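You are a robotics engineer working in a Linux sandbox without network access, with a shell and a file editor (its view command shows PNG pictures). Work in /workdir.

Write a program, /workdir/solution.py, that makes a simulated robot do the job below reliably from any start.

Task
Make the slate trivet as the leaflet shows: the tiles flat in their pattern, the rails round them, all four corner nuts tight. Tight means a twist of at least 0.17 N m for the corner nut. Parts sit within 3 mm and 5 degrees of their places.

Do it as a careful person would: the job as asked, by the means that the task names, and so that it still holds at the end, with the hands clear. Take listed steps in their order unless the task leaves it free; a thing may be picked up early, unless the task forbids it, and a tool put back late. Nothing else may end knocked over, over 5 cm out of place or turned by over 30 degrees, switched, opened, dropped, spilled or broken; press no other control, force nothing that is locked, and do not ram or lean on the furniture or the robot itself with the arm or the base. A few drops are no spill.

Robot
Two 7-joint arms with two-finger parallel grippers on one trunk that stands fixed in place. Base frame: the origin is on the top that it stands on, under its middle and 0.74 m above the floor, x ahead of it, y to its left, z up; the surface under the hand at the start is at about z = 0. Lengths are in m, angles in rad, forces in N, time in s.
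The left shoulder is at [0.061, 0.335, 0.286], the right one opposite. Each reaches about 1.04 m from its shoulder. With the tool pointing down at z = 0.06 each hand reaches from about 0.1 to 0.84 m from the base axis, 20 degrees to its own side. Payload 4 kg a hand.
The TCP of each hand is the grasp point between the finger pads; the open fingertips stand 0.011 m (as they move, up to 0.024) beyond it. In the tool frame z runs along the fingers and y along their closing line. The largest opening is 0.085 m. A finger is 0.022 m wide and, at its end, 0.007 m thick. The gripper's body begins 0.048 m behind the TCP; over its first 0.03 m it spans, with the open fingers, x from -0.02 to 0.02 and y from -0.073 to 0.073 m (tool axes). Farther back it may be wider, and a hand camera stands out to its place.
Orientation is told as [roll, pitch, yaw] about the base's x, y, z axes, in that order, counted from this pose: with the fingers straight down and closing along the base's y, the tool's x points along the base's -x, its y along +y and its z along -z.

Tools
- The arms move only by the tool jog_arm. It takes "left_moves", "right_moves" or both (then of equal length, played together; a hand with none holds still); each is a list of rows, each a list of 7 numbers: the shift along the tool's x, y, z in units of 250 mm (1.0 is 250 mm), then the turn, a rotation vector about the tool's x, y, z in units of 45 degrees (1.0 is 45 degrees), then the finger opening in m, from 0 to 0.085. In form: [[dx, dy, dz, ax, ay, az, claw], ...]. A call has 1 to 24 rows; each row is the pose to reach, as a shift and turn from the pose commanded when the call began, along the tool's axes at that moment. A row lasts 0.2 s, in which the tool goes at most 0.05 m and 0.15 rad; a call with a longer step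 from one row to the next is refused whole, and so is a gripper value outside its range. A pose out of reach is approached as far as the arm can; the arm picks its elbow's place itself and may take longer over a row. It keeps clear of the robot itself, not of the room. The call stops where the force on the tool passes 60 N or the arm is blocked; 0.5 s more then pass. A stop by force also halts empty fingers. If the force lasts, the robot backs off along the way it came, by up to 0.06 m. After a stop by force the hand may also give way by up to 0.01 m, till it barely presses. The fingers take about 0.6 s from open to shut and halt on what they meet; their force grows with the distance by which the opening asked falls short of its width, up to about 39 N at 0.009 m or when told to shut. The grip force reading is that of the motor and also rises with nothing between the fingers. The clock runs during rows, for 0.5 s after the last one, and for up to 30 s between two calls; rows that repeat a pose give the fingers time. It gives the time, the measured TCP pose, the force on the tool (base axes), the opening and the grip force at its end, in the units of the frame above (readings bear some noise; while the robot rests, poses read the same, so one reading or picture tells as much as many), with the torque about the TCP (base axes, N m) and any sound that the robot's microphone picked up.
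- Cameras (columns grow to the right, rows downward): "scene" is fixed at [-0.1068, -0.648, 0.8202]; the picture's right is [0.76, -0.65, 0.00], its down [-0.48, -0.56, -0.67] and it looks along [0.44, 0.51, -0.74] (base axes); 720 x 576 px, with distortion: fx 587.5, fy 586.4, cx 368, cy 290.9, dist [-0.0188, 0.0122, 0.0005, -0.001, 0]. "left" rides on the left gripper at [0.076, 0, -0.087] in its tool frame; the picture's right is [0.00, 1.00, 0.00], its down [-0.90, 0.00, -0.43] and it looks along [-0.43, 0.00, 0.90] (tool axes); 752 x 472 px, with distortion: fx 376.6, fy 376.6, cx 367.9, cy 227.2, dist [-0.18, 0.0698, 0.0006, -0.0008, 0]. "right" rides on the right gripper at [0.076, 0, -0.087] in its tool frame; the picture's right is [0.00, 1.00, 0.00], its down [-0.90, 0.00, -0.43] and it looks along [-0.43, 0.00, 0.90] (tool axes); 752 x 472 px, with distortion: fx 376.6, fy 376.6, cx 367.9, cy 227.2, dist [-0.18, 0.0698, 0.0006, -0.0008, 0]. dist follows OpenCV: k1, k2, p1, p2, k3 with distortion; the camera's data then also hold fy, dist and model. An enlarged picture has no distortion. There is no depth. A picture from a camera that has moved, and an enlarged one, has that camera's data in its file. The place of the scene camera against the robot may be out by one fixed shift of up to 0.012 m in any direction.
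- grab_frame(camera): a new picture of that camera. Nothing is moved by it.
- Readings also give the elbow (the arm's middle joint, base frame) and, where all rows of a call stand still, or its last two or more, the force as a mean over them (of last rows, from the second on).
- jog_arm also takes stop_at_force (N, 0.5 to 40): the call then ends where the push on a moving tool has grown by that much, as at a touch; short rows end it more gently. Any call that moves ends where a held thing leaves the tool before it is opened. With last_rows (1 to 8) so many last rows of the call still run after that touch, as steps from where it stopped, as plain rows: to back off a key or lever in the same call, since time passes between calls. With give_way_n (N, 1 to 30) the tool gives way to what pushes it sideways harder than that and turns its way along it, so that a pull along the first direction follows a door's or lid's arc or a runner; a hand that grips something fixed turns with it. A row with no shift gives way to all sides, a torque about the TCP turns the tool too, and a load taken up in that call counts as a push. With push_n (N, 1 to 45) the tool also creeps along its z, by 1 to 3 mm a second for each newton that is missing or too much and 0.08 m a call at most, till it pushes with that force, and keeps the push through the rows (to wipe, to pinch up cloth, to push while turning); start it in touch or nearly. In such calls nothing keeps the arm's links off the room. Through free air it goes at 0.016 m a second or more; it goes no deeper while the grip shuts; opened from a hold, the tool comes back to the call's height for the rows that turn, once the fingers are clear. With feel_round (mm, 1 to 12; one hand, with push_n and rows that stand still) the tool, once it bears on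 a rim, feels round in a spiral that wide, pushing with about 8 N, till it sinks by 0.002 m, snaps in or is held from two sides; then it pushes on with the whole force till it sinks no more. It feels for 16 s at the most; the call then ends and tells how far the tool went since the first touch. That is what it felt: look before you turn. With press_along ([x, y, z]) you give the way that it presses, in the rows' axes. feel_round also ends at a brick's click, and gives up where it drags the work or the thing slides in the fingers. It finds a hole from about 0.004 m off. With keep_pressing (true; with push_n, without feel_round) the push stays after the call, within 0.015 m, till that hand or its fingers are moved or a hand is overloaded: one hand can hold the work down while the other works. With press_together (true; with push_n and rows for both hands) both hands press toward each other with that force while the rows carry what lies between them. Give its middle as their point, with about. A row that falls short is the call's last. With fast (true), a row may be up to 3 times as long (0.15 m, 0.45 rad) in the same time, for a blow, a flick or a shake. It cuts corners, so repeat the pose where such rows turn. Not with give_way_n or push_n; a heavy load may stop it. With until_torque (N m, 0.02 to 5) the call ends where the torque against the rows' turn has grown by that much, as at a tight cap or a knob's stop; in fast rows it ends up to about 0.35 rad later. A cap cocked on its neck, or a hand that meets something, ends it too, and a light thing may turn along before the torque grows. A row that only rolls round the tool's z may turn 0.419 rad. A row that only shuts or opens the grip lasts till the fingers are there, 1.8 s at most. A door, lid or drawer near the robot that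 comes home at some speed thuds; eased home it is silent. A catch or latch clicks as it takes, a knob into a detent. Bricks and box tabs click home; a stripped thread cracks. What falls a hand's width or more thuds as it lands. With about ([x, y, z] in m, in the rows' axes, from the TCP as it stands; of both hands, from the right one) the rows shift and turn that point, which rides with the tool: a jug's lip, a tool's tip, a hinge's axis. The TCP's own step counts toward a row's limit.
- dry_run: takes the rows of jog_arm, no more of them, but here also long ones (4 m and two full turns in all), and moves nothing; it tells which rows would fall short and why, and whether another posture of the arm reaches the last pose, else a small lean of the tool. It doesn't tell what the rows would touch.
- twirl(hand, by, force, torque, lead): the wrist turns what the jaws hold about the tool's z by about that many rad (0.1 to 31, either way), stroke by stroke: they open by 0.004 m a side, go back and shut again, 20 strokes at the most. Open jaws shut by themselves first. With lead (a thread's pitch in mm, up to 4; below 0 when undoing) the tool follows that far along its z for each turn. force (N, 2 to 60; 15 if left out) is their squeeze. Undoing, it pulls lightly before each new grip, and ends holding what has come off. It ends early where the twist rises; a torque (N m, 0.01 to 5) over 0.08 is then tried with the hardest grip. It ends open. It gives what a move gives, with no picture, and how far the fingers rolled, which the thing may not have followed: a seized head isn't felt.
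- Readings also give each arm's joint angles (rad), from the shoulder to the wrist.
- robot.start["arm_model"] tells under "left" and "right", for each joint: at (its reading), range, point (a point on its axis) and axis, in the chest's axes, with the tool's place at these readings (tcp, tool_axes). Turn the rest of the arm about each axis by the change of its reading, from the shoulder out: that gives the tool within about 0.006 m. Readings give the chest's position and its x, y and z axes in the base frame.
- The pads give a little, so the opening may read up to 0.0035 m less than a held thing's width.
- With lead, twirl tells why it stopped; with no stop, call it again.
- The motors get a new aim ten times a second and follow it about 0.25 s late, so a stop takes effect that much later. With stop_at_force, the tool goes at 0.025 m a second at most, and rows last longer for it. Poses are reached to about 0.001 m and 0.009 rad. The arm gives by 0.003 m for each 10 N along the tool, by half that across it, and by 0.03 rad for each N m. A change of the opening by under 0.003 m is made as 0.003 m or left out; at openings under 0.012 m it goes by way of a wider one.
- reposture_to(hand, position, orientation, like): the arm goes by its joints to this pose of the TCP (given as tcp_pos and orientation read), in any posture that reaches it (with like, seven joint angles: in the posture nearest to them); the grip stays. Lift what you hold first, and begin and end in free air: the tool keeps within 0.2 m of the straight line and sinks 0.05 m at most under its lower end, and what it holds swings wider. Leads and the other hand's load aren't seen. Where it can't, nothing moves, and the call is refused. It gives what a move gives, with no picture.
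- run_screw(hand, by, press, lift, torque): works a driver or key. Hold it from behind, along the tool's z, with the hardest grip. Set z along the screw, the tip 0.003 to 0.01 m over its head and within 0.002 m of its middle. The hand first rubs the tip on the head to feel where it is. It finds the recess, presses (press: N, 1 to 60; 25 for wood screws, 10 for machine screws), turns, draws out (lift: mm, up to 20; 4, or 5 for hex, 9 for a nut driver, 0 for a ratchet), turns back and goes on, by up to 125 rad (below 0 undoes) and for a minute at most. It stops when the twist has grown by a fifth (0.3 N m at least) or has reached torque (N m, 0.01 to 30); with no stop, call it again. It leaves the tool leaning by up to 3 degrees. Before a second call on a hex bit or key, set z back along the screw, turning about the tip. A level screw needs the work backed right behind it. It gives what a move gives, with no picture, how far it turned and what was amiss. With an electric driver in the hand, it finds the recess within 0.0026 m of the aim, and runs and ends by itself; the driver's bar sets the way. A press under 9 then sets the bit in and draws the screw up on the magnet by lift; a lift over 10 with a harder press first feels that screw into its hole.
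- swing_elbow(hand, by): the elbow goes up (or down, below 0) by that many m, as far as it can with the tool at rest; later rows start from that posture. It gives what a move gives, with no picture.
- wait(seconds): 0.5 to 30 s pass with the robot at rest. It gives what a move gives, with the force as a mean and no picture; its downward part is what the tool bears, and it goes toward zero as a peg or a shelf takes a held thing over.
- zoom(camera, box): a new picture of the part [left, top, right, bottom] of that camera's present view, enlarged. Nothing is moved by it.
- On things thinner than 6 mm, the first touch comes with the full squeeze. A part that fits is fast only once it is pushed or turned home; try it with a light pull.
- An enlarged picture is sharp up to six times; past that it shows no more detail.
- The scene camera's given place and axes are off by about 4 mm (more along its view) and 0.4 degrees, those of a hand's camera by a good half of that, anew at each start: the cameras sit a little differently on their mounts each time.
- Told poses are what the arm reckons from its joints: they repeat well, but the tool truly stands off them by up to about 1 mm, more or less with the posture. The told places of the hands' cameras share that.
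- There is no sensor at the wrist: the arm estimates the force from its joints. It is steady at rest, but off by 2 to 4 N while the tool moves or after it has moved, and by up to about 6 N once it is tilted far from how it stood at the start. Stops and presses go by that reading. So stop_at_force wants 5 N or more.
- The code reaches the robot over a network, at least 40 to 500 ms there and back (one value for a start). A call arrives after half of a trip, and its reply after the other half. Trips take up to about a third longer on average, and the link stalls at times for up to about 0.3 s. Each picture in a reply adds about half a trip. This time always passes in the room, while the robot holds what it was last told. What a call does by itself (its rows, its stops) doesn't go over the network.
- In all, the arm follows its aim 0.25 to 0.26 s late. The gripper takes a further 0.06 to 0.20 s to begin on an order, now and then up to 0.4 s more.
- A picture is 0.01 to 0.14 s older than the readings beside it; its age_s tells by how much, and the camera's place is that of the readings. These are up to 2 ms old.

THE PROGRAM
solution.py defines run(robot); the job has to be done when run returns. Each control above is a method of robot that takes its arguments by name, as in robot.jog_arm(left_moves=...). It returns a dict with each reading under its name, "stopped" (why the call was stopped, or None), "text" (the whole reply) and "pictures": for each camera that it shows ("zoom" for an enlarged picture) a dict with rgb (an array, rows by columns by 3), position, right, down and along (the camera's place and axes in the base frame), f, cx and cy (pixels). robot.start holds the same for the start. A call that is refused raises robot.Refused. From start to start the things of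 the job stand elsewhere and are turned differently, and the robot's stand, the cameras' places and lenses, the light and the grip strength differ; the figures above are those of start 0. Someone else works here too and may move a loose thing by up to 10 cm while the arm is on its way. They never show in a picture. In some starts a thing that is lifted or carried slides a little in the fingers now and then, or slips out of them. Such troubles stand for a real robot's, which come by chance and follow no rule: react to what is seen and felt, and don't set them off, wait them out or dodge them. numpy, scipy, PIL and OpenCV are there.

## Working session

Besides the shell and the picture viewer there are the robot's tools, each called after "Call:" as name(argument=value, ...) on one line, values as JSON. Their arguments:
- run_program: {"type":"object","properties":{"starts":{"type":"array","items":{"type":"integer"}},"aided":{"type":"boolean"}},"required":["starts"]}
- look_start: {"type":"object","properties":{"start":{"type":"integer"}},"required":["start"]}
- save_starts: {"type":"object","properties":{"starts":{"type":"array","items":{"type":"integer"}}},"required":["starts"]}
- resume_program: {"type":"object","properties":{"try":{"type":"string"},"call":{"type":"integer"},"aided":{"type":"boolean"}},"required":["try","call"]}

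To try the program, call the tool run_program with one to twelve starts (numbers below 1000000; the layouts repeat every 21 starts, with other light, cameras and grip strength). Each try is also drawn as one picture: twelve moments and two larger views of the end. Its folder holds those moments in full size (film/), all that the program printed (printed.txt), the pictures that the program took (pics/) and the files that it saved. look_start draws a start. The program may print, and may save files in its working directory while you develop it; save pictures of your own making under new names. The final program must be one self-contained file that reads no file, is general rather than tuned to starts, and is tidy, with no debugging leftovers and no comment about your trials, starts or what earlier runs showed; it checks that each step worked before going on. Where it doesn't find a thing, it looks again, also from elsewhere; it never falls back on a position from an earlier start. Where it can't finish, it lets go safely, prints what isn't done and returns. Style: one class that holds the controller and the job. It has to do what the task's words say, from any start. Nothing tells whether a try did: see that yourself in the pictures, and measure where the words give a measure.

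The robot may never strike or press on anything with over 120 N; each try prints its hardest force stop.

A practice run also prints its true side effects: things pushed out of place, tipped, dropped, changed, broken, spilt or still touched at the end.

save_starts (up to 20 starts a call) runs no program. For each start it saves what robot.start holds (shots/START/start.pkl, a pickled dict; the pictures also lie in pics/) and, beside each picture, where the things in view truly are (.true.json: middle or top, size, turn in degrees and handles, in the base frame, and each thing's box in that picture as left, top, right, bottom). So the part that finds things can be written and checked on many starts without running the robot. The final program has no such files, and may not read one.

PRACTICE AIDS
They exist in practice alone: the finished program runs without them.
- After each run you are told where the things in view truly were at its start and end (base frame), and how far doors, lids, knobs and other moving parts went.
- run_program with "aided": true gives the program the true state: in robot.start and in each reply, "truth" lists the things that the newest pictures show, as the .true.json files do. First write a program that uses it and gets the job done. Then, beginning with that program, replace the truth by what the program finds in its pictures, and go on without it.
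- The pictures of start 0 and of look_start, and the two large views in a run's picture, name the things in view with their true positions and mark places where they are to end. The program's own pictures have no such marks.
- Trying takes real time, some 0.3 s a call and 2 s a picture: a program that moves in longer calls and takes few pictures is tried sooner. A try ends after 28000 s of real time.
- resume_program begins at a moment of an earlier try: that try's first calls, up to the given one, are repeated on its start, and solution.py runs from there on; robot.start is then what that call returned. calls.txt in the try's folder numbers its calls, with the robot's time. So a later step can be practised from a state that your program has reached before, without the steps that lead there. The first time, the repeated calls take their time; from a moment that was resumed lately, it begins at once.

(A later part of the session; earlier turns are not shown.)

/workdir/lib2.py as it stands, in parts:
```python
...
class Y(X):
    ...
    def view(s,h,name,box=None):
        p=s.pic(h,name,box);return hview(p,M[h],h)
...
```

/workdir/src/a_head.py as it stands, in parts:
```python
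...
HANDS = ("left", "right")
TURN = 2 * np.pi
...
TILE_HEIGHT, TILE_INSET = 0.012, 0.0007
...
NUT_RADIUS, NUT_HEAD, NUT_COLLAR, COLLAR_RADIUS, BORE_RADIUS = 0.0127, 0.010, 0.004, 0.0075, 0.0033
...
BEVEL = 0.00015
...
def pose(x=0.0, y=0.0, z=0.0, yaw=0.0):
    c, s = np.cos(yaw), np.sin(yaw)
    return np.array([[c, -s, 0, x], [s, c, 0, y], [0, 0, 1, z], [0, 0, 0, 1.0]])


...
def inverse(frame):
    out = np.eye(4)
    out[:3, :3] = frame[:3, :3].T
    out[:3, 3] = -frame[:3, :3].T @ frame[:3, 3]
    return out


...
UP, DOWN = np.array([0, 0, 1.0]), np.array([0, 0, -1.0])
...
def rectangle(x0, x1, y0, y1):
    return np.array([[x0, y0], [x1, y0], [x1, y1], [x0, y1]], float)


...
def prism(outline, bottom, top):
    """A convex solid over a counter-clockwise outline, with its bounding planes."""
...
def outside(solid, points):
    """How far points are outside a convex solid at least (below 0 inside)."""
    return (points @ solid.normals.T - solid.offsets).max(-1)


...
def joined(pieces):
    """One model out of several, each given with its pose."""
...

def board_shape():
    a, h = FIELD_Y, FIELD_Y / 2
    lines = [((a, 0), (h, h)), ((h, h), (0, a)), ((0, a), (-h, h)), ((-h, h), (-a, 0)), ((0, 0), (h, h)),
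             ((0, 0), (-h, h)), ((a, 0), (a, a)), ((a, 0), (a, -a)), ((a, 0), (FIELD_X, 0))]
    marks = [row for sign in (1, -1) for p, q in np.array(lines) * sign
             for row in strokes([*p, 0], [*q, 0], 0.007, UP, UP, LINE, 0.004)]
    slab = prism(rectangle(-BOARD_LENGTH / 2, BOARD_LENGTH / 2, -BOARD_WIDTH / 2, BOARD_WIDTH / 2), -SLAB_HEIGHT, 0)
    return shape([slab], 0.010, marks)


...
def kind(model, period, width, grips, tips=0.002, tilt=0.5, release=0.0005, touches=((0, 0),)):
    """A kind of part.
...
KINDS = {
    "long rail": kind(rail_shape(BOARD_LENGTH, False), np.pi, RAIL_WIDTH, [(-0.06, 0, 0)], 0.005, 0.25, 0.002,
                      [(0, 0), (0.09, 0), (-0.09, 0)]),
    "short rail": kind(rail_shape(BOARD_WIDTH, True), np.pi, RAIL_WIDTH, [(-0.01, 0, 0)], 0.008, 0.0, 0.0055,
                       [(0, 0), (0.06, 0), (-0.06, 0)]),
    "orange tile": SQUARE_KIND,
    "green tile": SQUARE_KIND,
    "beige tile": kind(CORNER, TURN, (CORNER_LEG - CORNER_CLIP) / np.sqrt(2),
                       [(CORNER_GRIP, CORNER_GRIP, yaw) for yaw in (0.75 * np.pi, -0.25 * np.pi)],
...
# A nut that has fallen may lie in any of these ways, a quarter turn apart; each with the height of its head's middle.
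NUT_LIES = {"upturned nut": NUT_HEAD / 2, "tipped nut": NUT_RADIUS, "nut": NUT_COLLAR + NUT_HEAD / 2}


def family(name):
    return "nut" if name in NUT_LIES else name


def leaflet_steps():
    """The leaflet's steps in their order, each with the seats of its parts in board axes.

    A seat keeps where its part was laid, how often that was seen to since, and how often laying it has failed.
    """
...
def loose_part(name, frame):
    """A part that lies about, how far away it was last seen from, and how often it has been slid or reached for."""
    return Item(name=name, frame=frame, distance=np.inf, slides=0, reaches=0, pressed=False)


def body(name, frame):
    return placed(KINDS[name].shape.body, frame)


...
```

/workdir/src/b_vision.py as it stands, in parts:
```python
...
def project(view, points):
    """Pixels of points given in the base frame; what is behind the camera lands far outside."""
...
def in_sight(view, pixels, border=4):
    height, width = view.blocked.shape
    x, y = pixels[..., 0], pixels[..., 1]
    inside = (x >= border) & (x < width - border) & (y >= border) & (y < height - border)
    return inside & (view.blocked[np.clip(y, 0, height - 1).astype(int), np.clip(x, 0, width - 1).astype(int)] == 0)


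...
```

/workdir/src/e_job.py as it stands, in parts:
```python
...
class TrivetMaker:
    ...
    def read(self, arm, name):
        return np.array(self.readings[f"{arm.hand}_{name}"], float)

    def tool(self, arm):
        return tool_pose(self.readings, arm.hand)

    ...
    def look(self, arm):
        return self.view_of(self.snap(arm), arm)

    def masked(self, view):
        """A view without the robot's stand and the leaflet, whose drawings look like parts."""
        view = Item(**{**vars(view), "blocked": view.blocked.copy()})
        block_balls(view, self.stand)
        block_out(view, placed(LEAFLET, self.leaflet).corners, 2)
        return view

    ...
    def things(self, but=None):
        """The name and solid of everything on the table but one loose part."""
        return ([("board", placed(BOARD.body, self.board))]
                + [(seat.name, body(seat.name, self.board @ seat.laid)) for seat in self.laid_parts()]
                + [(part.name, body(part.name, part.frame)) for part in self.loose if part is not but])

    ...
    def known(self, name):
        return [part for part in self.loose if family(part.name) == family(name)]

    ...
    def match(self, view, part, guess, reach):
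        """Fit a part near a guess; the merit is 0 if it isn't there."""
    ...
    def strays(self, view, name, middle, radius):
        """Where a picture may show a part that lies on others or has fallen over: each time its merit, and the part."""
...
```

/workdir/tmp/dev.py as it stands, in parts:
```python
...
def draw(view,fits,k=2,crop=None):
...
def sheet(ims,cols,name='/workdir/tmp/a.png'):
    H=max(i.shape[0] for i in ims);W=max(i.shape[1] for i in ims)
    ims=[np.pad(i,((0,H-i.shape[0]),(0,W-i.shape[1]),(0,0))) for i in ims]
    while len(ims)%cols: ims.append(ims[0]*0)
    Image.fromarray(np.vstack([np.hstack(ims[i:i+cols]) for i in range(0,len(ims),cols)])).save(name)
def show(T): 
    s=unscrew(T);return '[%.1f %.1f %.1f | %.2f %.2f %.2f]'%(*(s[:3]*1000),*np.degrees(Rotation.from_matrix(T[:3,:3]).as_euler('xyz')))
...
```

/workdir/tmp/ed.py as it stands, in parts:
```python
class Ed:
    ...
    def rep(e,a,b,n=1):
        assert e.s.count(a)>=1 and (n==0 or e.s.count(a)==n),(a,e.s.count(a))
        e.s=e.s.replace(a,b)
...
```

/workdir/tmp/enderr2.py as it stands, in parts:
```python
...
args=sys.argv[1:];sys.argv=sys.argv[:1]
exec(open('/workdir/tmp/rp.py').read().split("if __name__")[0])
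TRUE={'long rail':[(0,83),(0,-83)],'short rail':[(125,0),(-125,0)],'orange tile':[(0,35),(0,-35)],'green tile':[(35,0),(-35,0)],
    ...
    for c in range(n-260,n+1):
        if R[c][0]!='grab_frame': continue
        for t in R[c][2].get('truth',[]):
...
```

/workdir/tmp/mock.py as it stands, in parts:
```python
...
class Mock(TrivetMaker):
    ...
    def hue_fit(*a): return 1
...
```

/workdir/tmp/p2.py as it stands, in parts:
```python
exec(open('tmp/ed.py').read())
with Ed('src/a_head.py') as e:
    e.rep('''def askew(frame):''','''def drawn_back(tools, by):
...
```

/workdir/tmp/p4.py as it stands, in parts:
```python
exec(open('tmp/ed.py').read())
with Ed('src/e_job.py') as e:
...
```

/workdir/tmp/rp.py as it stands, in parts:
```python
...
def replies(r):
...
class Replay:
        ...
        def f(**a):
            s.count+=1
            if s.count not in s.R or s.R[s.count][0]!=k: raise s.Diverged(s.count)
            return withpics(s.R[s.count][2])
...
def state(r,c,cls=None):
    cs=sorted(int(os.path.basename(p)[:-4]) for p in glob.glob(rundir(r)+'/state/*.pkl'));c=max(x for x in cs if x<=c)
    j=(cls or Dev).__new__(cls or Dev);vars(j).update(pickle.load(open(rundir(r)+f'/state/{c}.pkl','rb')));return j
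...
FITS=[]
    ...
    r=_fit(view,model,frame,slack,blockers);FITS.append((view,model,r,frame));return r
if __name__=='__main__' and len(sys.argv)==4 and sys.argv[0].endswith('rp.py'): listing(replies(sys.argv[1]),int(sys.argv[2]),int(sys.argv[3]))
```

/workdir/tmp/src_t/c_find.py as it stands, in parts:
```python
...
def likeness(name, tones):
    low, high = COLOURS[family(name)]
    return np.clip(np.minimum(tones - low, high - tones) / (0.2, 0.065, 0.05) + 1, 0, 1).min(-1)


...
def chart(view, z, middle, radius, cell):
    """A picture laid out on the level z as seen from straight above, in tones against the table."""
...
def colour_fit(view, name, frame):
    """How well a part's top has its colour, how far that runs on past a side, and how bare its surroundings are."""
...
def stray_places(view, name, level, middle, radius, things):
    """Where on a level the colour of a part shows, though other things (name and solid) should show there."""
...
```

```bash
cd /workdir && cp -r src src_bak_036 && cat > tmp/p1.py <<'P'
exec(open('tmp/ed.py').read())
with Ed('src/a_head.py') as e:
    e.rep('''def board_shape():''','''def standing_shape(tile, side):
    """A tile that stands on one of its sides, its faces toward x; outline and top are those of a cut half way up."""
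    normal, half = tile.body.normals[side], TILE_HEIGHT / 2
    frame = pose(-half, 0, tile.body.offsets[side])
    frame[:3, :3] = UP, np.cross(UP, normal), -normal
    model = joined([(tile, frame)])
    solid = model.solids[0]
    (_, left, _), (_, right, height) = solid.corners.min(0), solid.corners.max(0)
    line, foot = np.linspace((0, left, height / 2), (0, right, height / 2)), rectangle(-half, half, left, right)
    model.outline, model.top = rectangle(-half, half, *line[outside(solid, line) < 0][[0, -1], 1]), height / 2
    model.body, model.solids = prism(foot, 0, height), [prism(foot, 0, BEVEL), solid]
    return model


def board_shape():''')
    e.rep('''NUT_LIES = {"upturned nut": NUT_HEAD / 2, "tipped nut": NUT_RADIUS, "nut": NUT_COLLAR + NUT_HEAD / 2}


def family(name):
    return "nut" if name in NUT_LIES else name
''','''NUT_LIES = {"upturned nut": NUT_HEAD / 2, "tipped nut": NUT_RADIUS, "nut": NUT_COLLAR + NUT_HEAD / 2}
# A tile that has fallen may stand on a side: for each kind, the sides of its outline that differ.
SIDES = {"orange tile": [0], "green tile": [0], "beige tile": [0, 2], "grey tile": [0, 1], "black tile": [0, 1]}
STANDING = {f"{name} on side {side}": kind(standing_shape(KINDS[name].shape, side), TURN, TILE_HEIGHT, [])
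            for name, sides in SIDES.items() for side in sides}
KINDS.update(STANDING)


def family(name):
    return "nut" if name in NUT_LIES else name.split(" on ")[0]
''')
P
python tmp/p1.py && cat > tmp/t2.py <<'P'
import sys
sys.argv=sys.argv[:1]
exec(open('/workdir/tmp/rp.py').read().split("if __name__")[0])
R=replies('36_51');j=state('36_51',266);ims=[]
print([ (p.name,p.frame[:2,3]) for p in j.known('beige tile')])
for c in range(266,524):
    if R[c][0]!='grab_frame': continue
    arm=j.arms[HANDS.index(R[c][1]['camera'])];j.robot=Replay(R,c-1);view=j.look(arm);FITS.clear()
    vis=in_sight(view,project(view,np.array([[.259,.072,.02]])),30)[0]
    h=j.tool(arm)[2,3];middle=view.frame[:2,3]+.12*view.frame[:2,2];mv=j.masked(view)
    if h<.15: continue
    out=[];t0=time.time();best=None
    for name in ('beige tile on side 0','beige tile on side 2'):
        FITS.clear();got=list(j.strays(mv,name,middle,h))
        fs=[f[2] for f in FITS if hasattr(f[2],'merit') and f[2].merit>0]
        for r in sorted(fs,key=lambda r:-r.merit*r.whole)[:1]:
            out.append('%s %s m%.2f sh%.2f wh%.2f hue%.2f bare%.2f n%d'%(name[-1],show(r.frame),r.merit,r.share,r.whole,hue_fit(mv,name,r.frame),colour_fit(mv,name,r.frame)[2],len(got)))
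    print(c,'VIS' if vis else '   ','%.1fs'%(time.time()-t0),' || '.join(out),flush=True)
P
export OMP_NUM_THREADS=1 OPENBLAS_NUM_THREADS=1; python tmp/t2.py
```

```text
[]
268 VIS 2.0s 0 [259.0 69.1 -0.0 | 0.00 -0.00 148.65] m0.44 sh0.62 wh1.00 hue0.83 bare0.64 n0 || 2 [261.1 72.4 -0.0 | -0.00 0.00 -31.51] m0.57 sh0.93 wh1.00 hue0.78 bare0.78 n1
270 VIS 1.7s 0 [261.1 72.4 0.0 | 0.00 -0.00 -31.42] m0.49 sh0.71 wh1.00 hue0.86 bare0.55 n0 || 2 [260.9 71.7 -0.0 | 0.00 -0.00 -31.69] m0.62 sh0.97 wh1.00 hue0.69 bare0.75 n1
272 VIS 1.9s 0 [282.3 84.3 -0.0 | 0.00 0.00 84.80] m0.29 sh0.77 wh1.00 hue0.58 bare0.65 n0
274 VIS 1.9s 0 [410.7 135.2 19.4 | 0.30 -0.13 -84.28] m0.27 sh0.88 wh0.61 hue0.00 bare0.62 n0
276 VIS 3.6s 
278     3.4s 0 [492.1 -733.0 0.0 | 0.00 -0.00 89.39] m0.70 sh1.00 wh0.36 hue0.98 bare0.00 n0
280     3.0s 
282     3.0s 
284     3.5s 0 [-73.4 -66.1 -0.0 | 0.00 0.00 -5.70] m0.40 sh0.91 wh0.28 hue0.99 bare0.54 n0 || 2 [254.2 64.4 -0.0 | 0.00 0.00 148.27] m0.61 sh0.89 wh0.69 hue1.00 bare1.00 n1
294 VIS 1.8s 0 [264.6 80.7 0.0 | -0.00 -0.00 -31.50] m0.47 sh0.67 wh1.00 hue1.00 bare0.69 n0 || 2 [259.2 71.7 -0.0 | -0.00 -0.00 -31.33] m0.84 sh1.00 wh1.00 hue1.00 bare0.81 n1
296     1.6s 
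299 VIS 1.8s 0 [257.5 69.6 0.0 | -0.00 0.00 148.76] m0.67 sh0.82 wh1.00 hue1.00 bare0.75 n1 || 2 [258.9 71.8 -0.0 | -0.00 -0.00 148.45] m0.87 sh1.00 wh0.74 hue1.00 bare0.83 n1
301 VIS 1.9s 0 [257.1 68.9 -0.0 | 0.00 -0.00 148.36] m0.65 sh0.89 wh1.00 hue1.00 bare0.62 n0 || 2 [258.9 71.8 0.0 | 0.00 -0.00 -31.30] m0.79 sh1.00 wh1.00 hue1.00 bare0.81 n2
303     3.1s 
305     3.7s 0 [476.8 705.3 -0.0 | -0.00 -0.00 -5.10] m0.43 sh0.89 wh0.79 hue0.86 bare0.10 n1 || 2 [665.6 680.0 0.0 | 0.00 -0.00 -89.99] m0.61 sh0.86 wh1.00 hue0.99 bare0.42 n0
307 VIS 3.6s 0 [251.4 58.9 0.0 | -0.00 0.00 148.33] m0.41 sh0.92 wh1.00 hue0.61 bare0.70 n0 || 2 [259.4 72.4 0.0 | 0.00 -0.00 -31.73] m0.68 sh0.96 wh1.00 hue0.98 bare0.81 n1
310     3.5s 0 [222.0 -751.7 -0.0 | -0.00 -0.00 -69.36] m0.40 sh0.64 wh1.00 hue0.89 bare0.39 n0 || 2 [74.3 -676.4 -0.0 | -0.00 -0.00 -90.33] m0.49 sh0.72 wh1.00 hue0.97 bare0.64 n0
312     3.3s 
314     3.9s 0 [386.3 758.9 -0.0 | -0.00 0.00 92.35] m0.32 sh0.72 wh1.00 hue0.96 bare0.00 n0 || 2 [379.2 758.5 -0.0 | -0.00 0.00 -0.33] m0.43 sh0.79 wh1.00 hue0.96 bare0.00 n0
317     3.4s 0 [580.2 674.1 0.0 | -0.00 0.00 0.76] m0.48 sh0.75 wh1.00 hue0.75 bare0.62 n1 || 2 [591.1 727.7 0.0 | -0.00 -0.00 -70.83] m0.30 sh0.72 wh1.00 hue1.00 bare0.06 n0
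319     3.3s 2 [140.8 -677.5 -0.0 | -0.00 -0.00 89.34] m0.55 sh0.82 wh1.00 hue0.99 bare0.65 n0
321     3.4s 0 [-54.3 88.6 0.0 | 0.00 -0.00 90.53] m0.55 sh0.69 wh0.54 hue1.00 bare0.00 n0
324 VIS 4.0s 0 [261.2 73.2 0.0 | 0.00 0.00 -31.30] m0.45 sh0.82 wh1.00 hue0.79 bare0.41 n0 || 2 [259.8 70.9 0.0 | -0.00 0.00 148.31] m0.57 sh1.00 wh1.00 hue0.60 bare0.69 n0
329     3.6s 0 [474.9 -678.4 -0.0 | 0.00 0.00 -90.10] m0.54 sh0.65 wh0.67 hue1.00 bare0.40 n0 || 2 [473.6 -678.4 0.0 | 0.00 -0.00 -90.02] m0.49 sh0.67 wh0.69 hue1.00 bare0.40 n0
331     3.4s 0 [397.0 678.7 0.0 | 0.00 0.00 89.65] m0.45 sh0.90 wh1.00 hue0.86 bare0.38 n0 || 2 [332.8 743.9 -0.0 | 0.00 -0.00 0.10] m0.60 sh0.93 wh1.00 hue1.00 bare0.00 n0
334     3.6s 0 [532.2 -698.8 0.0 | 0.00 0.00 -136.60] m0.41 sh0.67 wh1.00 hue0.78 bare0.14 n0 || 2 [484.8 -680.5 0.0 | 0.00 0.00 -90.41] m0.51 sh0.72 wh1.00 hue0.98 bare0.38 n0
337     3.6s 0 [285.6 -835.0 -0.0 | 0.00 -0.00 -88.08] m0.33 sh0.63 wh0.69 hue0.94 bare0.32 n0 || 2 [535.3 -680.6 0.0 | -0.00 0.00 -90.27] m0.49 sh0.64 wh1.00 hue1.00 bare0.41 n0
344     1.8s 2 [241.7 -724.6 -0.0 | -0.00 -0.00 -90.57] m0.42 sh0.67 wh1.00 hue0.91 bare0.74 n0
349     1.9s 0 [428.4 -769.2 0.0 | 0.00 0.00 78.54] m0.29 sh0.69 wh1.00 hue0.76 bare0.55 n0 || 2 [248.5 -725.2 -0.0 | -0.00 -0.00 -91.05] m0.46 sh0.72 wh1.00 hue0.98 bare0.62 n0
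354     1.6s 0 [243.9 -725.1 0.0 | 0.00 -0.00 89.22] m0.42 sh0.67 wh1.00 hue0.97 bare0.60 n0 || 2 [452.0 -774.5 -0.0 | -0.00 -0.00 77.86] m0.33 sh0.74 wh1.00 hue0.92 bare0.75 n0
359     1.6s 0 [242.8 -724.7 0.0 | -0.00 0.00 88.81] m0.39 sh0.77 wh1.00 hue0.99 bare0.61 n0 || 2 [244.6 -724.5 -0.0 | -0.00 0.00 -90.61] m0.42 sh0.69 wh1.00 hue0.99 bare0.64 n0
364     1.6s 2 [237.9 -724.0 0.0 | 0.00 -0.00 -90.71] m0.38 sh0.66 wh1.00 hue0.84 bare0.67 n0
369     1.6s 0 [244.0 -725.2 0.0 | -0.00 -0.00 89.33] m0.40 sh0.69 wh1.00 hue0.97 bare0.58 n0 || 2 [245.9 -725.3 0.0 | 0.00 -0.00 -91.05] m0.41 sh0.72 wh1.00 hue0.98 bare0.62 n0
371     1.6s 0 [277.8 -680.6 -0.0 | 0.00 0.00 89.71] m0.54 sh0.71 wh1.00 hue0.98 bare0.67 n0 || 2 [256.9 -680.5 0.0 | -0.00 -0.00 89.90] m0.57 sh0.79 wh1.00 hue0.97 bare0.75 n0
376     1.6s 0 [276.2 -680.3 -0.0 | -0.00 0.00 89.87] m0.55 sh0.88 wh1.00 hue0.97 bare0.65 n0 || 2 [245.2 -680.3 -0.0 | -0.00 -0.00 -90.20] m0.54 sh0.75 wh1.00 hue0.99 bare0.70 n0
378     1.6s 0 [440.3 -771.4 0.0 | -0.00 0.00 77.17] m0.31 sh0.72 wh1.00 hue0.86 bare0.61 n0 || 2 [247.3 -724.8 0.0 | -0.00 0.00 -91.24] m0.47 sh0.72 wh1.00 hue0.97 bare0.61 n0
383     1.7s 0 [427.6 -768.2 0.0 | 0.00 0.00 78.23] m0.27 sh0.67 wh1.00 hue0.76 bare0.57 n0 || 2 [247.6 -724.1 -0.0 | 0.00 -0.00 -91.11] m0.46 sh0.72 wh1.00 hue0.99 bare0.66 n0
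390     1.7s 0 [583.0 -691.2 -0.0 | 0.00 0.00 -136.93] m0.25 sh0.88 wh1.00 hue0.00 bare0.38 n0 || 2 [245.6 -724.5 -0.0 | 0.00 -0.00 -90.58] m0.42 sh0.69 wh1.00 hue0.99 bare0.65 n0
392     1.7s 0 [234.1 -680.6 0.0 | 0.00 0.00 89.83] m0.45 sh0.83 wh1.00 hue0.75 bare0.48 n0 || 2 [271.2 -680.6 0.0 | 0.00 0.00 -90.34] m0.54 sh0.71 wh1.00 hue0.97 bare0.66 n0
394     1.6s 0 [346.0 -680.0 0.0 | 0.00 -0.00 89.31] m0.46 sh0.74 wh1.00 hue0.66 bare0.49 n0
396     1.8s 0 [305.8 -762.5 -0.0 | 0.00 0.00 0.40] m0.53 sh0.80 wh0.64 hue1.00 bare0.62 n0 || 2 [434.9 -679.3 -0.0 | 0.00 -0.00 89.67] m0.47 sh0.79 wh1.00 hue0.75 bare0.37 n0
398     3.8s 0 [546.2 798.9 0.0 | 0.00 -0.00 -83.17] m0.38 sh0.87 wh0.79 hue0.87 bare0.00 n0 || 2 [653.3 679.3 0.0 | -0.00 -0.00 90.00] m0.59 sh0.86 wh1.00 hue0.99 bare0.38 n0
401 VIS 3.8s 0 [261.4 75.4 -0.0 | -0.00 0.00 -31.36] m0.54 sh0.75 wh1.00 hue1.00 bare0.64 n0 || 2 [259.3 71.9 -0.0 | -0.00 0.00 -31.06] m0.61 sh0.87 wh0.79 hue1.00 bare0.82 n1
403     3.6s 0 [-57.8 -67.7 -0.0 | 0.00 0.00 -4.51] m0.45 sh0.67 wh0.23 hue1.00 bare0.67 n0 || 2 [254.6 65.3 0.0 | -0.00 -0.00 148.52] m0.62 sh0.89 wh0.69 hue1.00 bare1.00 n1
421     3.7s 2 [291.8 -812.4 -0.0 | 0.00 0.00 22.51] m0.36 sh0.70 wh0.69 hue0.63 bare0.92 n0
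423     3.0s 
425 VIS 3.8s 
429     3.4s 0 [600.7 846.3 -0.0 | -0.00 0.00 -41.66] m0.22 sh0.83 wh1.00 hue0.04 bare0.00 n0 || 2 [652.9 810.9 0.0 | -0.00 0.00 -167.37] m0.37 sh0.73 wh0.77 hue0.95 bare0.13 n0
431     3.7s 0 [475.9 703.5 0.0 | -0.00 -0.00 -11.59] m0.33 sh0.81 wh0.88 hue0.92 bare0.23 n0 || 2 [649.4 679.6 0.0 | 0.00 0.00 -89.91] m0.46 sh0.74 wh1.00 hue0.65 bare0.38 n0
434     4.0s 0 [397.1 760.1 0.0 | -0.00 -0.00 97.39] m0.33 sh0.72 wh1.00 hue0.98 bare0.00 n0 || 2 [400.4 771.3 -0.0 | -0.00 -0.00 -98.94] m0.37 sh0.72 wh1.00 hue0.97 bare0.00 n0
436     3.6s 0 [392.7 678.8 -0.0 | 0.00 0.00 89.63] m0.46 sh0.77 wh1.00 hue0.89 bare0.38 n0 || 2 [333.0 744.0 -0.0 | 0.00 -0.00 -0.14] m0.48 sh0.82 wh1.00 hue0.99 bare0.00 n0
439     3.5s 0 [648.0 -679.9 0.0 | -0.00 0.00 -89.93] m0.67 sh0.73 wh0.62 hue1.00 bare0.55 n0 || 2 [642.7 -679.8 -0.0 | -0.00 -0.00 -89.97] m0.64 sh0.68 wh0.79 hue1.00 bare0.50 n0
441     3.5s 0 [105.8 -758.3 0.0 | 0.00 0.00 175.42] m0.22 sh0.64 wh1.00 hue0.96 bare0.78 n0 || 2 [103.8 -763.7 -0.0 | -0.00 -0.00 -90.27] m0.38 sh0.78 wh1.00 hue0.63 bare0.77 n0
443 VIS 3.8s 2 [259.8 71.1 0.0 | 0.00 -0.00 -31.45] m0.51 sh1.00 wh1.00 hue0.41 bare0.65 n0
449 VIS 3.6s 0 [270.2 88.6 -0.0 | -0.00 0.00 -31.52] m0.42 sh0.68 wh1.00 hue1.00 bare0.81 n0 || 2 [260.4 70.9 0.0 | 0.00 -0.00 148.69] m0.81 sh0.95 wh1.00 hue1.00 bare0.81 n2
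451     3.3s 0 [297.0 -776.1 0.0 | 0.00 -0.00 90.55] m0.38 sh0.79 wh1.00 hue0.92 bare0.61 n0
454     3.3s 0 [447.2 -713.3 0.0 | -0.00 0.00 -94.38] m0.25 sh0.65 wh0.79 hue0.84 bare0.00 n0 || 2 [424.8 -677.7 0.0 | 0.00 0.00 -90.31] m0.60 sh0.83 wh0.77 hue0.98 bare0.52 n0
456     3.3s 0 [675.9 679.2 -0.0 | 0.00 -0.00 -90.00] m0.42 sh0.85 wh1.00 hue0.77 bare0.38 n0 || 2 [745.8 745.7 -0.0 | -0.00 0.00 160.74] m0.32 sh0.96 wh1.00 hue0.16 bare0.00 n0
458     3.3s 0 [453.6 815.3 0.0 | 0.00 -0.00 175.75] m0.37 sh0.82 wh1.00 hue0.94 bare0.31 n0 || 2 [467.0 842.2 -0.0 | 0.00 0.00 -83.09] m0.35 sh0.85 wh1.00 hue0.88 bare0.00 n0
460 VIS 2.7s 
462 VIS 3.3s 2 [254.9 64.3 -0.0 | -0.00 0.00 -30.20] m0.35 sh0.69 wh1.00 hue1.00 bare0.75 n0
464     3.2s 0 [399.0 -766.6 -0.0 | 0.00 0.00 84.15] m0.36 sh0.67 wh1.00 hue1.00 bare0.49 n0 || 2 [626.2 -680.1 -0.0 | -0.00 -0.00 89.62] m0.42 sh0.74 wh1.00 hue0.78 bare0.38 n0
466     3.5s 0 [536.1 -94.7 36.5 | 0.06 -0.32 -29.68] m0.29 sh0.85 wh0.57 hue0.38 bare0.42 n0 || 2 [553.3 33.0 40.6 | 17.27 75.71 16.78] m0.22 sh0.90 wh0.51 hue0.00 bare0.00 n0
468     3.4s 0 [530.6 -701.2 0.0 | -0.00 0.00 -143.06] m0.43 sh0.83 wh1.00 hue0.90 bare0.11 n0 || 2 [479.6 -681.1 0.0 | -0.00 -0.00 -90.27] m0.48 sh0.69 wh1.00 hue0.97 bare0.37 n0
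472     3.5s 0 [244.1 41.3 0.0 | 0.00 -0.00 -24.63] m0.37 sh0.70 wh0.82 hue0.97 bare0.90 n0 || 2 [-84.0 -193.4 0.0 | -0.00 0.00 -152.47] m0.30 sh0.70 wh0.77 hue0.86 bare0.13 n0
475     3.1s 0 [555.6 -86.9 -0.0 | -0.00 0.00 -17.95] m0.22 sh0.70 wh0.42 hue0.64 bare0.42 n0 || 2 [554.1 -84.4 26.8 | -19.46 -66.88 -163.20] m0.14 sh0.83 wh0.46 hue0.00 bare0.00 n0
477     3.2s 
480     3.5s 0 [838.1 303.4 0.0 | -0.00 0.00 -0.35] m0.54 sh0.77 wh0.67 hue0.95 bare0.35 n0 || 2 [663.5 751.8 0.0 | -0.00 -0.00 179.92] m0.58 sh0.82 wh1.00 hue0.86 bare0.00 n0
482     3.5s 0 [391.1 678.5 0.0 | 0.00 -0.00 89.30] m0.47 sh0.92 wh1.00 hue0.83 bare0.38 n0 || 2 [331.9 743.8 0.0 | -0.00 0.00 -0.13] m0.48 sh0.82 wh1.00 hue1.00 bare0.00 n0
484     3.4s 2 [240.8 -680.6 0.0 | -0.00 0.00 89.46] m0.51 sh0.75 wh1.00 hue1.00 bare0.59 n0
487     3.3s 2 [117.3 -763.0 -0.0 | 0.00 -0.00 -90.28] m0.44 sh0.67 wh1.00 hue0.96 bare0.73 n0
492     1.4s 2 [164.8 -730.9 -0.0 | -0.00 0.00 -90.40] m0.45 sh0.64 wh1.00 hue0.96 bare0.67 n0
494     1.7s 0 [277.9 -680.7 -0.0 | 0.00 0.00 89.47] m0.54 sh0.79 wh1.00 hue0.98 bare0.64 n0 || 2 [281.1 -680.7 -0.0 | -0.00 0.00 -90.42] m0.51 sh0.75 wh1.00 hue0.85 bare0.59 n0
496     1.5s 0 [108.9 -672.2 -0.0 | 0.00 -0.00 -179.60] m0.34 sh0.65 wh0.87 hue0.97 bare0.83 n0
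498     1.7s 2 [483.6 -679.5 0.0 | -0.00 -0.00 89.70] m0.46 sh0.74 wh1.00 hue0.81 bare0.38 n0
500     3.2s 0 [289.0 -818.5 0.0 | -0.00 0.00 -179.73] m0.61 sh0.83 wh0.75 hue0.85 bare0.61 n0 || 2 [560.0 -721.0 0.0 | -0.00 -0.00 -143.52] m0.28 sh0.88 wh0.89 hue0.00 bare0.00 n0
502     3.2s 0 [245.3 43.1 -0.0 | 0.00 0.00 -24.58] m0.36 sh0.67 wh0.86 hue0.99 bare0.83 n0
505 VIS 3.3s 0 [260.5 72.4 0.0 | -0.00 0.00 -31.08] m0.51 sh0.79 wh1.00 hue0.77 bare0.43 n0 || 2 [259.7 70.7 -0.0 | 0.00 0.00 148.37] m0.62 sh1.00 wh1.00 hue0.62 bare0.69 n0
507     3.3s 0 [607.4 714.3 0.0 | 0.00 0.00 -10.29] m0.40 sh0.96 wh1.00 hue0.49 bare0.00 n0 || 2 [453.6 709.0 7.7 | -6.21 -3.44 95.49] m0.37 sh0.74 wh0.97 hue0.93 bare0.00 n1
509     3.3s 0 [432.9 824.1 0.0 | -0.00 0.00 90.95] m0.31 sh0.82 wh1.00 hue0.67 bare0.00 n0 || 2 [660.8 679.2 -0.0 | -0.00 -0.00 90.06] m0.60 sh0.79 wh1.00 hue1.00 bare0.39 n0
511     3.3s 0 [750.7 760.4 -0.0 | 0.00 0.00 -17.60] m0.27 sh0.92 wh1.00 hue0.12 bare0.00 n0 || 2 [583.5 730.9 -0.0 | 0.00 -0.00 44.00] m0.38 sh0.70 wh0.79 hue0.94 bare0.53 n0
515     3.3s 0 [413.1 -777.2 -0.0 | -0.00 0.00 -90.91] m0.32 sh0.67 wh1.00 hue0.99 bare0.63 n0 || 2 [349.1 -780.0 0.0 | -0.00 0.00 -90.77] m0.47 sh0.74 wh1.00 hue1.00 bare0.34 n0
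517     3.1s 0 [312.0 -776.6 -0.0 | -0.00 -0.00 -91.97] m0.35 sh0.67 wh1.00 hue0.98 bare0.00 n0 || 2 [393.4 -679.2 -0.0 | -0.00 0.00 89.56] m0.45 sh0.79 wh1.00 hue0.71 bare0.34 n0
520     2.8s 
522 VIS 3.1s 0 [267.2 83.4 -0.0 | -0.00 -0.00 -31.60] m0.48 sh0.82 wh1.00 hue0.99 bare0.69 n0 || 2 [260.4 71.2 0.0 | -0.00 -0.00 148.63] m0.85 sh0.97 wh1.00 hue1.00 bare0.81 n1
```

```bash
cd /workdir && cat > tmp/t3.py <<'P'
import sys
sys.argv=sys.argv[:1]
exec(open('/workdir/tmp/rp.py').read().split("if __name__")[0])
R=replies('36_51');j=state('36_51',266);ims=[]
name='beige tile on side 2';true=pose(.2595,.0717,0,np.radians(148.5))
for c in (268,270,272,274,276,294,299,307,324,401,425,443,460,462,505):
    arm=j.arms[HANDS.index(R[c][1]['camera'])];j.robot=Replay(R,c-1);view=j.look(arm);FITS.clear()
    h=j.tool(arm)[2,3];middle=view.frame[:2,3]+.12*view.frame[:2,2];mv=j.masked(view)
    pl=stray_places(mv,name,0.004,middle,h,j.things());part=loose_part(name,None)
    r=j.match(mv,part,true,0.002)
    print(c,'at truth m%.2f sh%.2f bare%.2f'%(r.merit,r.share,colour_fit(mv,name,r.frame)[2]),[show(inverse(true)@p) for p in pl if np.linalg.norm(p[:2,3]-true[:2,3])<.06])
    px=project(view,np.array([[.259,.072,.02]]))[0].astype(int).clip((60,60),(690,410))
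    ims.append(draw(mv,[r],2,(px[0]-60,px[1]-60,px[0]+60,px[1]+60)))
    plan=chart(mv,0.022,true[:2,3],.06,.002);ims.append(cv2.resize((likeness(name,plan.tones)*plan.seen*255).astype(np.uint8),(240,240),interpolation=0)[...,None].repeat(3,2))
sheet(ims,6)
P
export OMP_NUM_THREADS=1 OPENBLAS_NUM_THREADS=1; python tmp/t3.py
```

```text
268 at truth m0.57 sh0.93 bare0.79 ['[-2.0 -29.8 4.0 | 0.00 0.00 168.30]', '[2.2 -6.1 4.0 | 0.00 0.00 168.30]']
270 at truth m0.62 sh0.97 bare0.75 ['[-0.2 -22.1 4.0 | 0.00 0.00 168.30]', '[1.1 13.9 4.0 | 0.00 0.00 -162.90]']
272 at truth m0.53 sh1.00 bare0.64 ['[2.3 18.2 4.0 | 0.00 0.00 -148.50]', '[2.7 -16.8 4.0 | 0.00 0.00 153.90]']
274 at truth m0.55 sh1.00 bare0.67 ['[-0.3 -23.5 4.0 | 0.00 0.00 -18.90]']
276 at truth m0.51 sh0.90 bare0.68 ['[-6.8 34.7 4.0 | 0.00 0.00 24.30]', '[-0.1 -22.2 4.0 | 0.00 0.00 -62.10]']
294 at truth m0.84 sh1.00 bare0.81 ['[0.9 -7.1 4.0 | 0.00 0.00 -177.30]', '[0.5 27.9 4.0 | 0.00 0.00 -4.50]']
299 at truth m0.86 sh1.00 bare0.83 ['[1.0 16.7 4.0 | 0.00 0.00 -18.90]']
307 at truth m0.67 sh0.96 bare0.81 ['[-0.1 -1.1 4.0 | 0.00 0.00 -177.30]', '[-0.2 -31.7 4.0 | 0.00 0.00 -177.30]']
324 at truth m0.57 sh1.00 bare0.69 ['[0.7 22.4 4.0 | 0.00 0.00 -162.90]', '[1.4 -17.0 4.0 | 0.00 0.00 -18.90]']
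401 at truth m0.60 sh0.87 bare0.82 ['[0.3 1.3 4.0 | 0.00 0.00 -177.30]', '[0.1 -17.6 4.0 | 0.00 0.00 -4.50]']
425 at truth m0.52 sh1.00 bare0.68 ['[-6.5 32.9 4.0 | 0.00 0.00 24.30]', '[-7.7 -26.5 4.0 | 0.00 0.00 -62.10]', '[-9.4 -27.5 4.0 | 0.00 0.00 -62.10]', '[0.2 -24.0 4.0 | 0.00 0.00 -62.10]']
443 at truth m0.52 sh1.00 bare0.65 ['[-3.8 32.8 4.0 | 0.00 0.00 -162.90]', '[5.0 3.0 4.0 | 0.00 0.00 -162.90]']
460 at truth m0.67 sh0.93 bare0.75 []
462 at truth m0.44 sh0.62 bare0.75 ['[1.0 6.5 4.0 | 0.00 0.00 -177.30]', '[0.9 -24.0 4.0 | 0.00 0.00 -4.50]']
505 at truth m0.62 sh1.00 bare0.69 ['[-0.6 22.6 4.0 | 0.00 0.00 -162.90]', '[1.8 -15.8 4.0 | 0.00 0.00 -18.90]']
```

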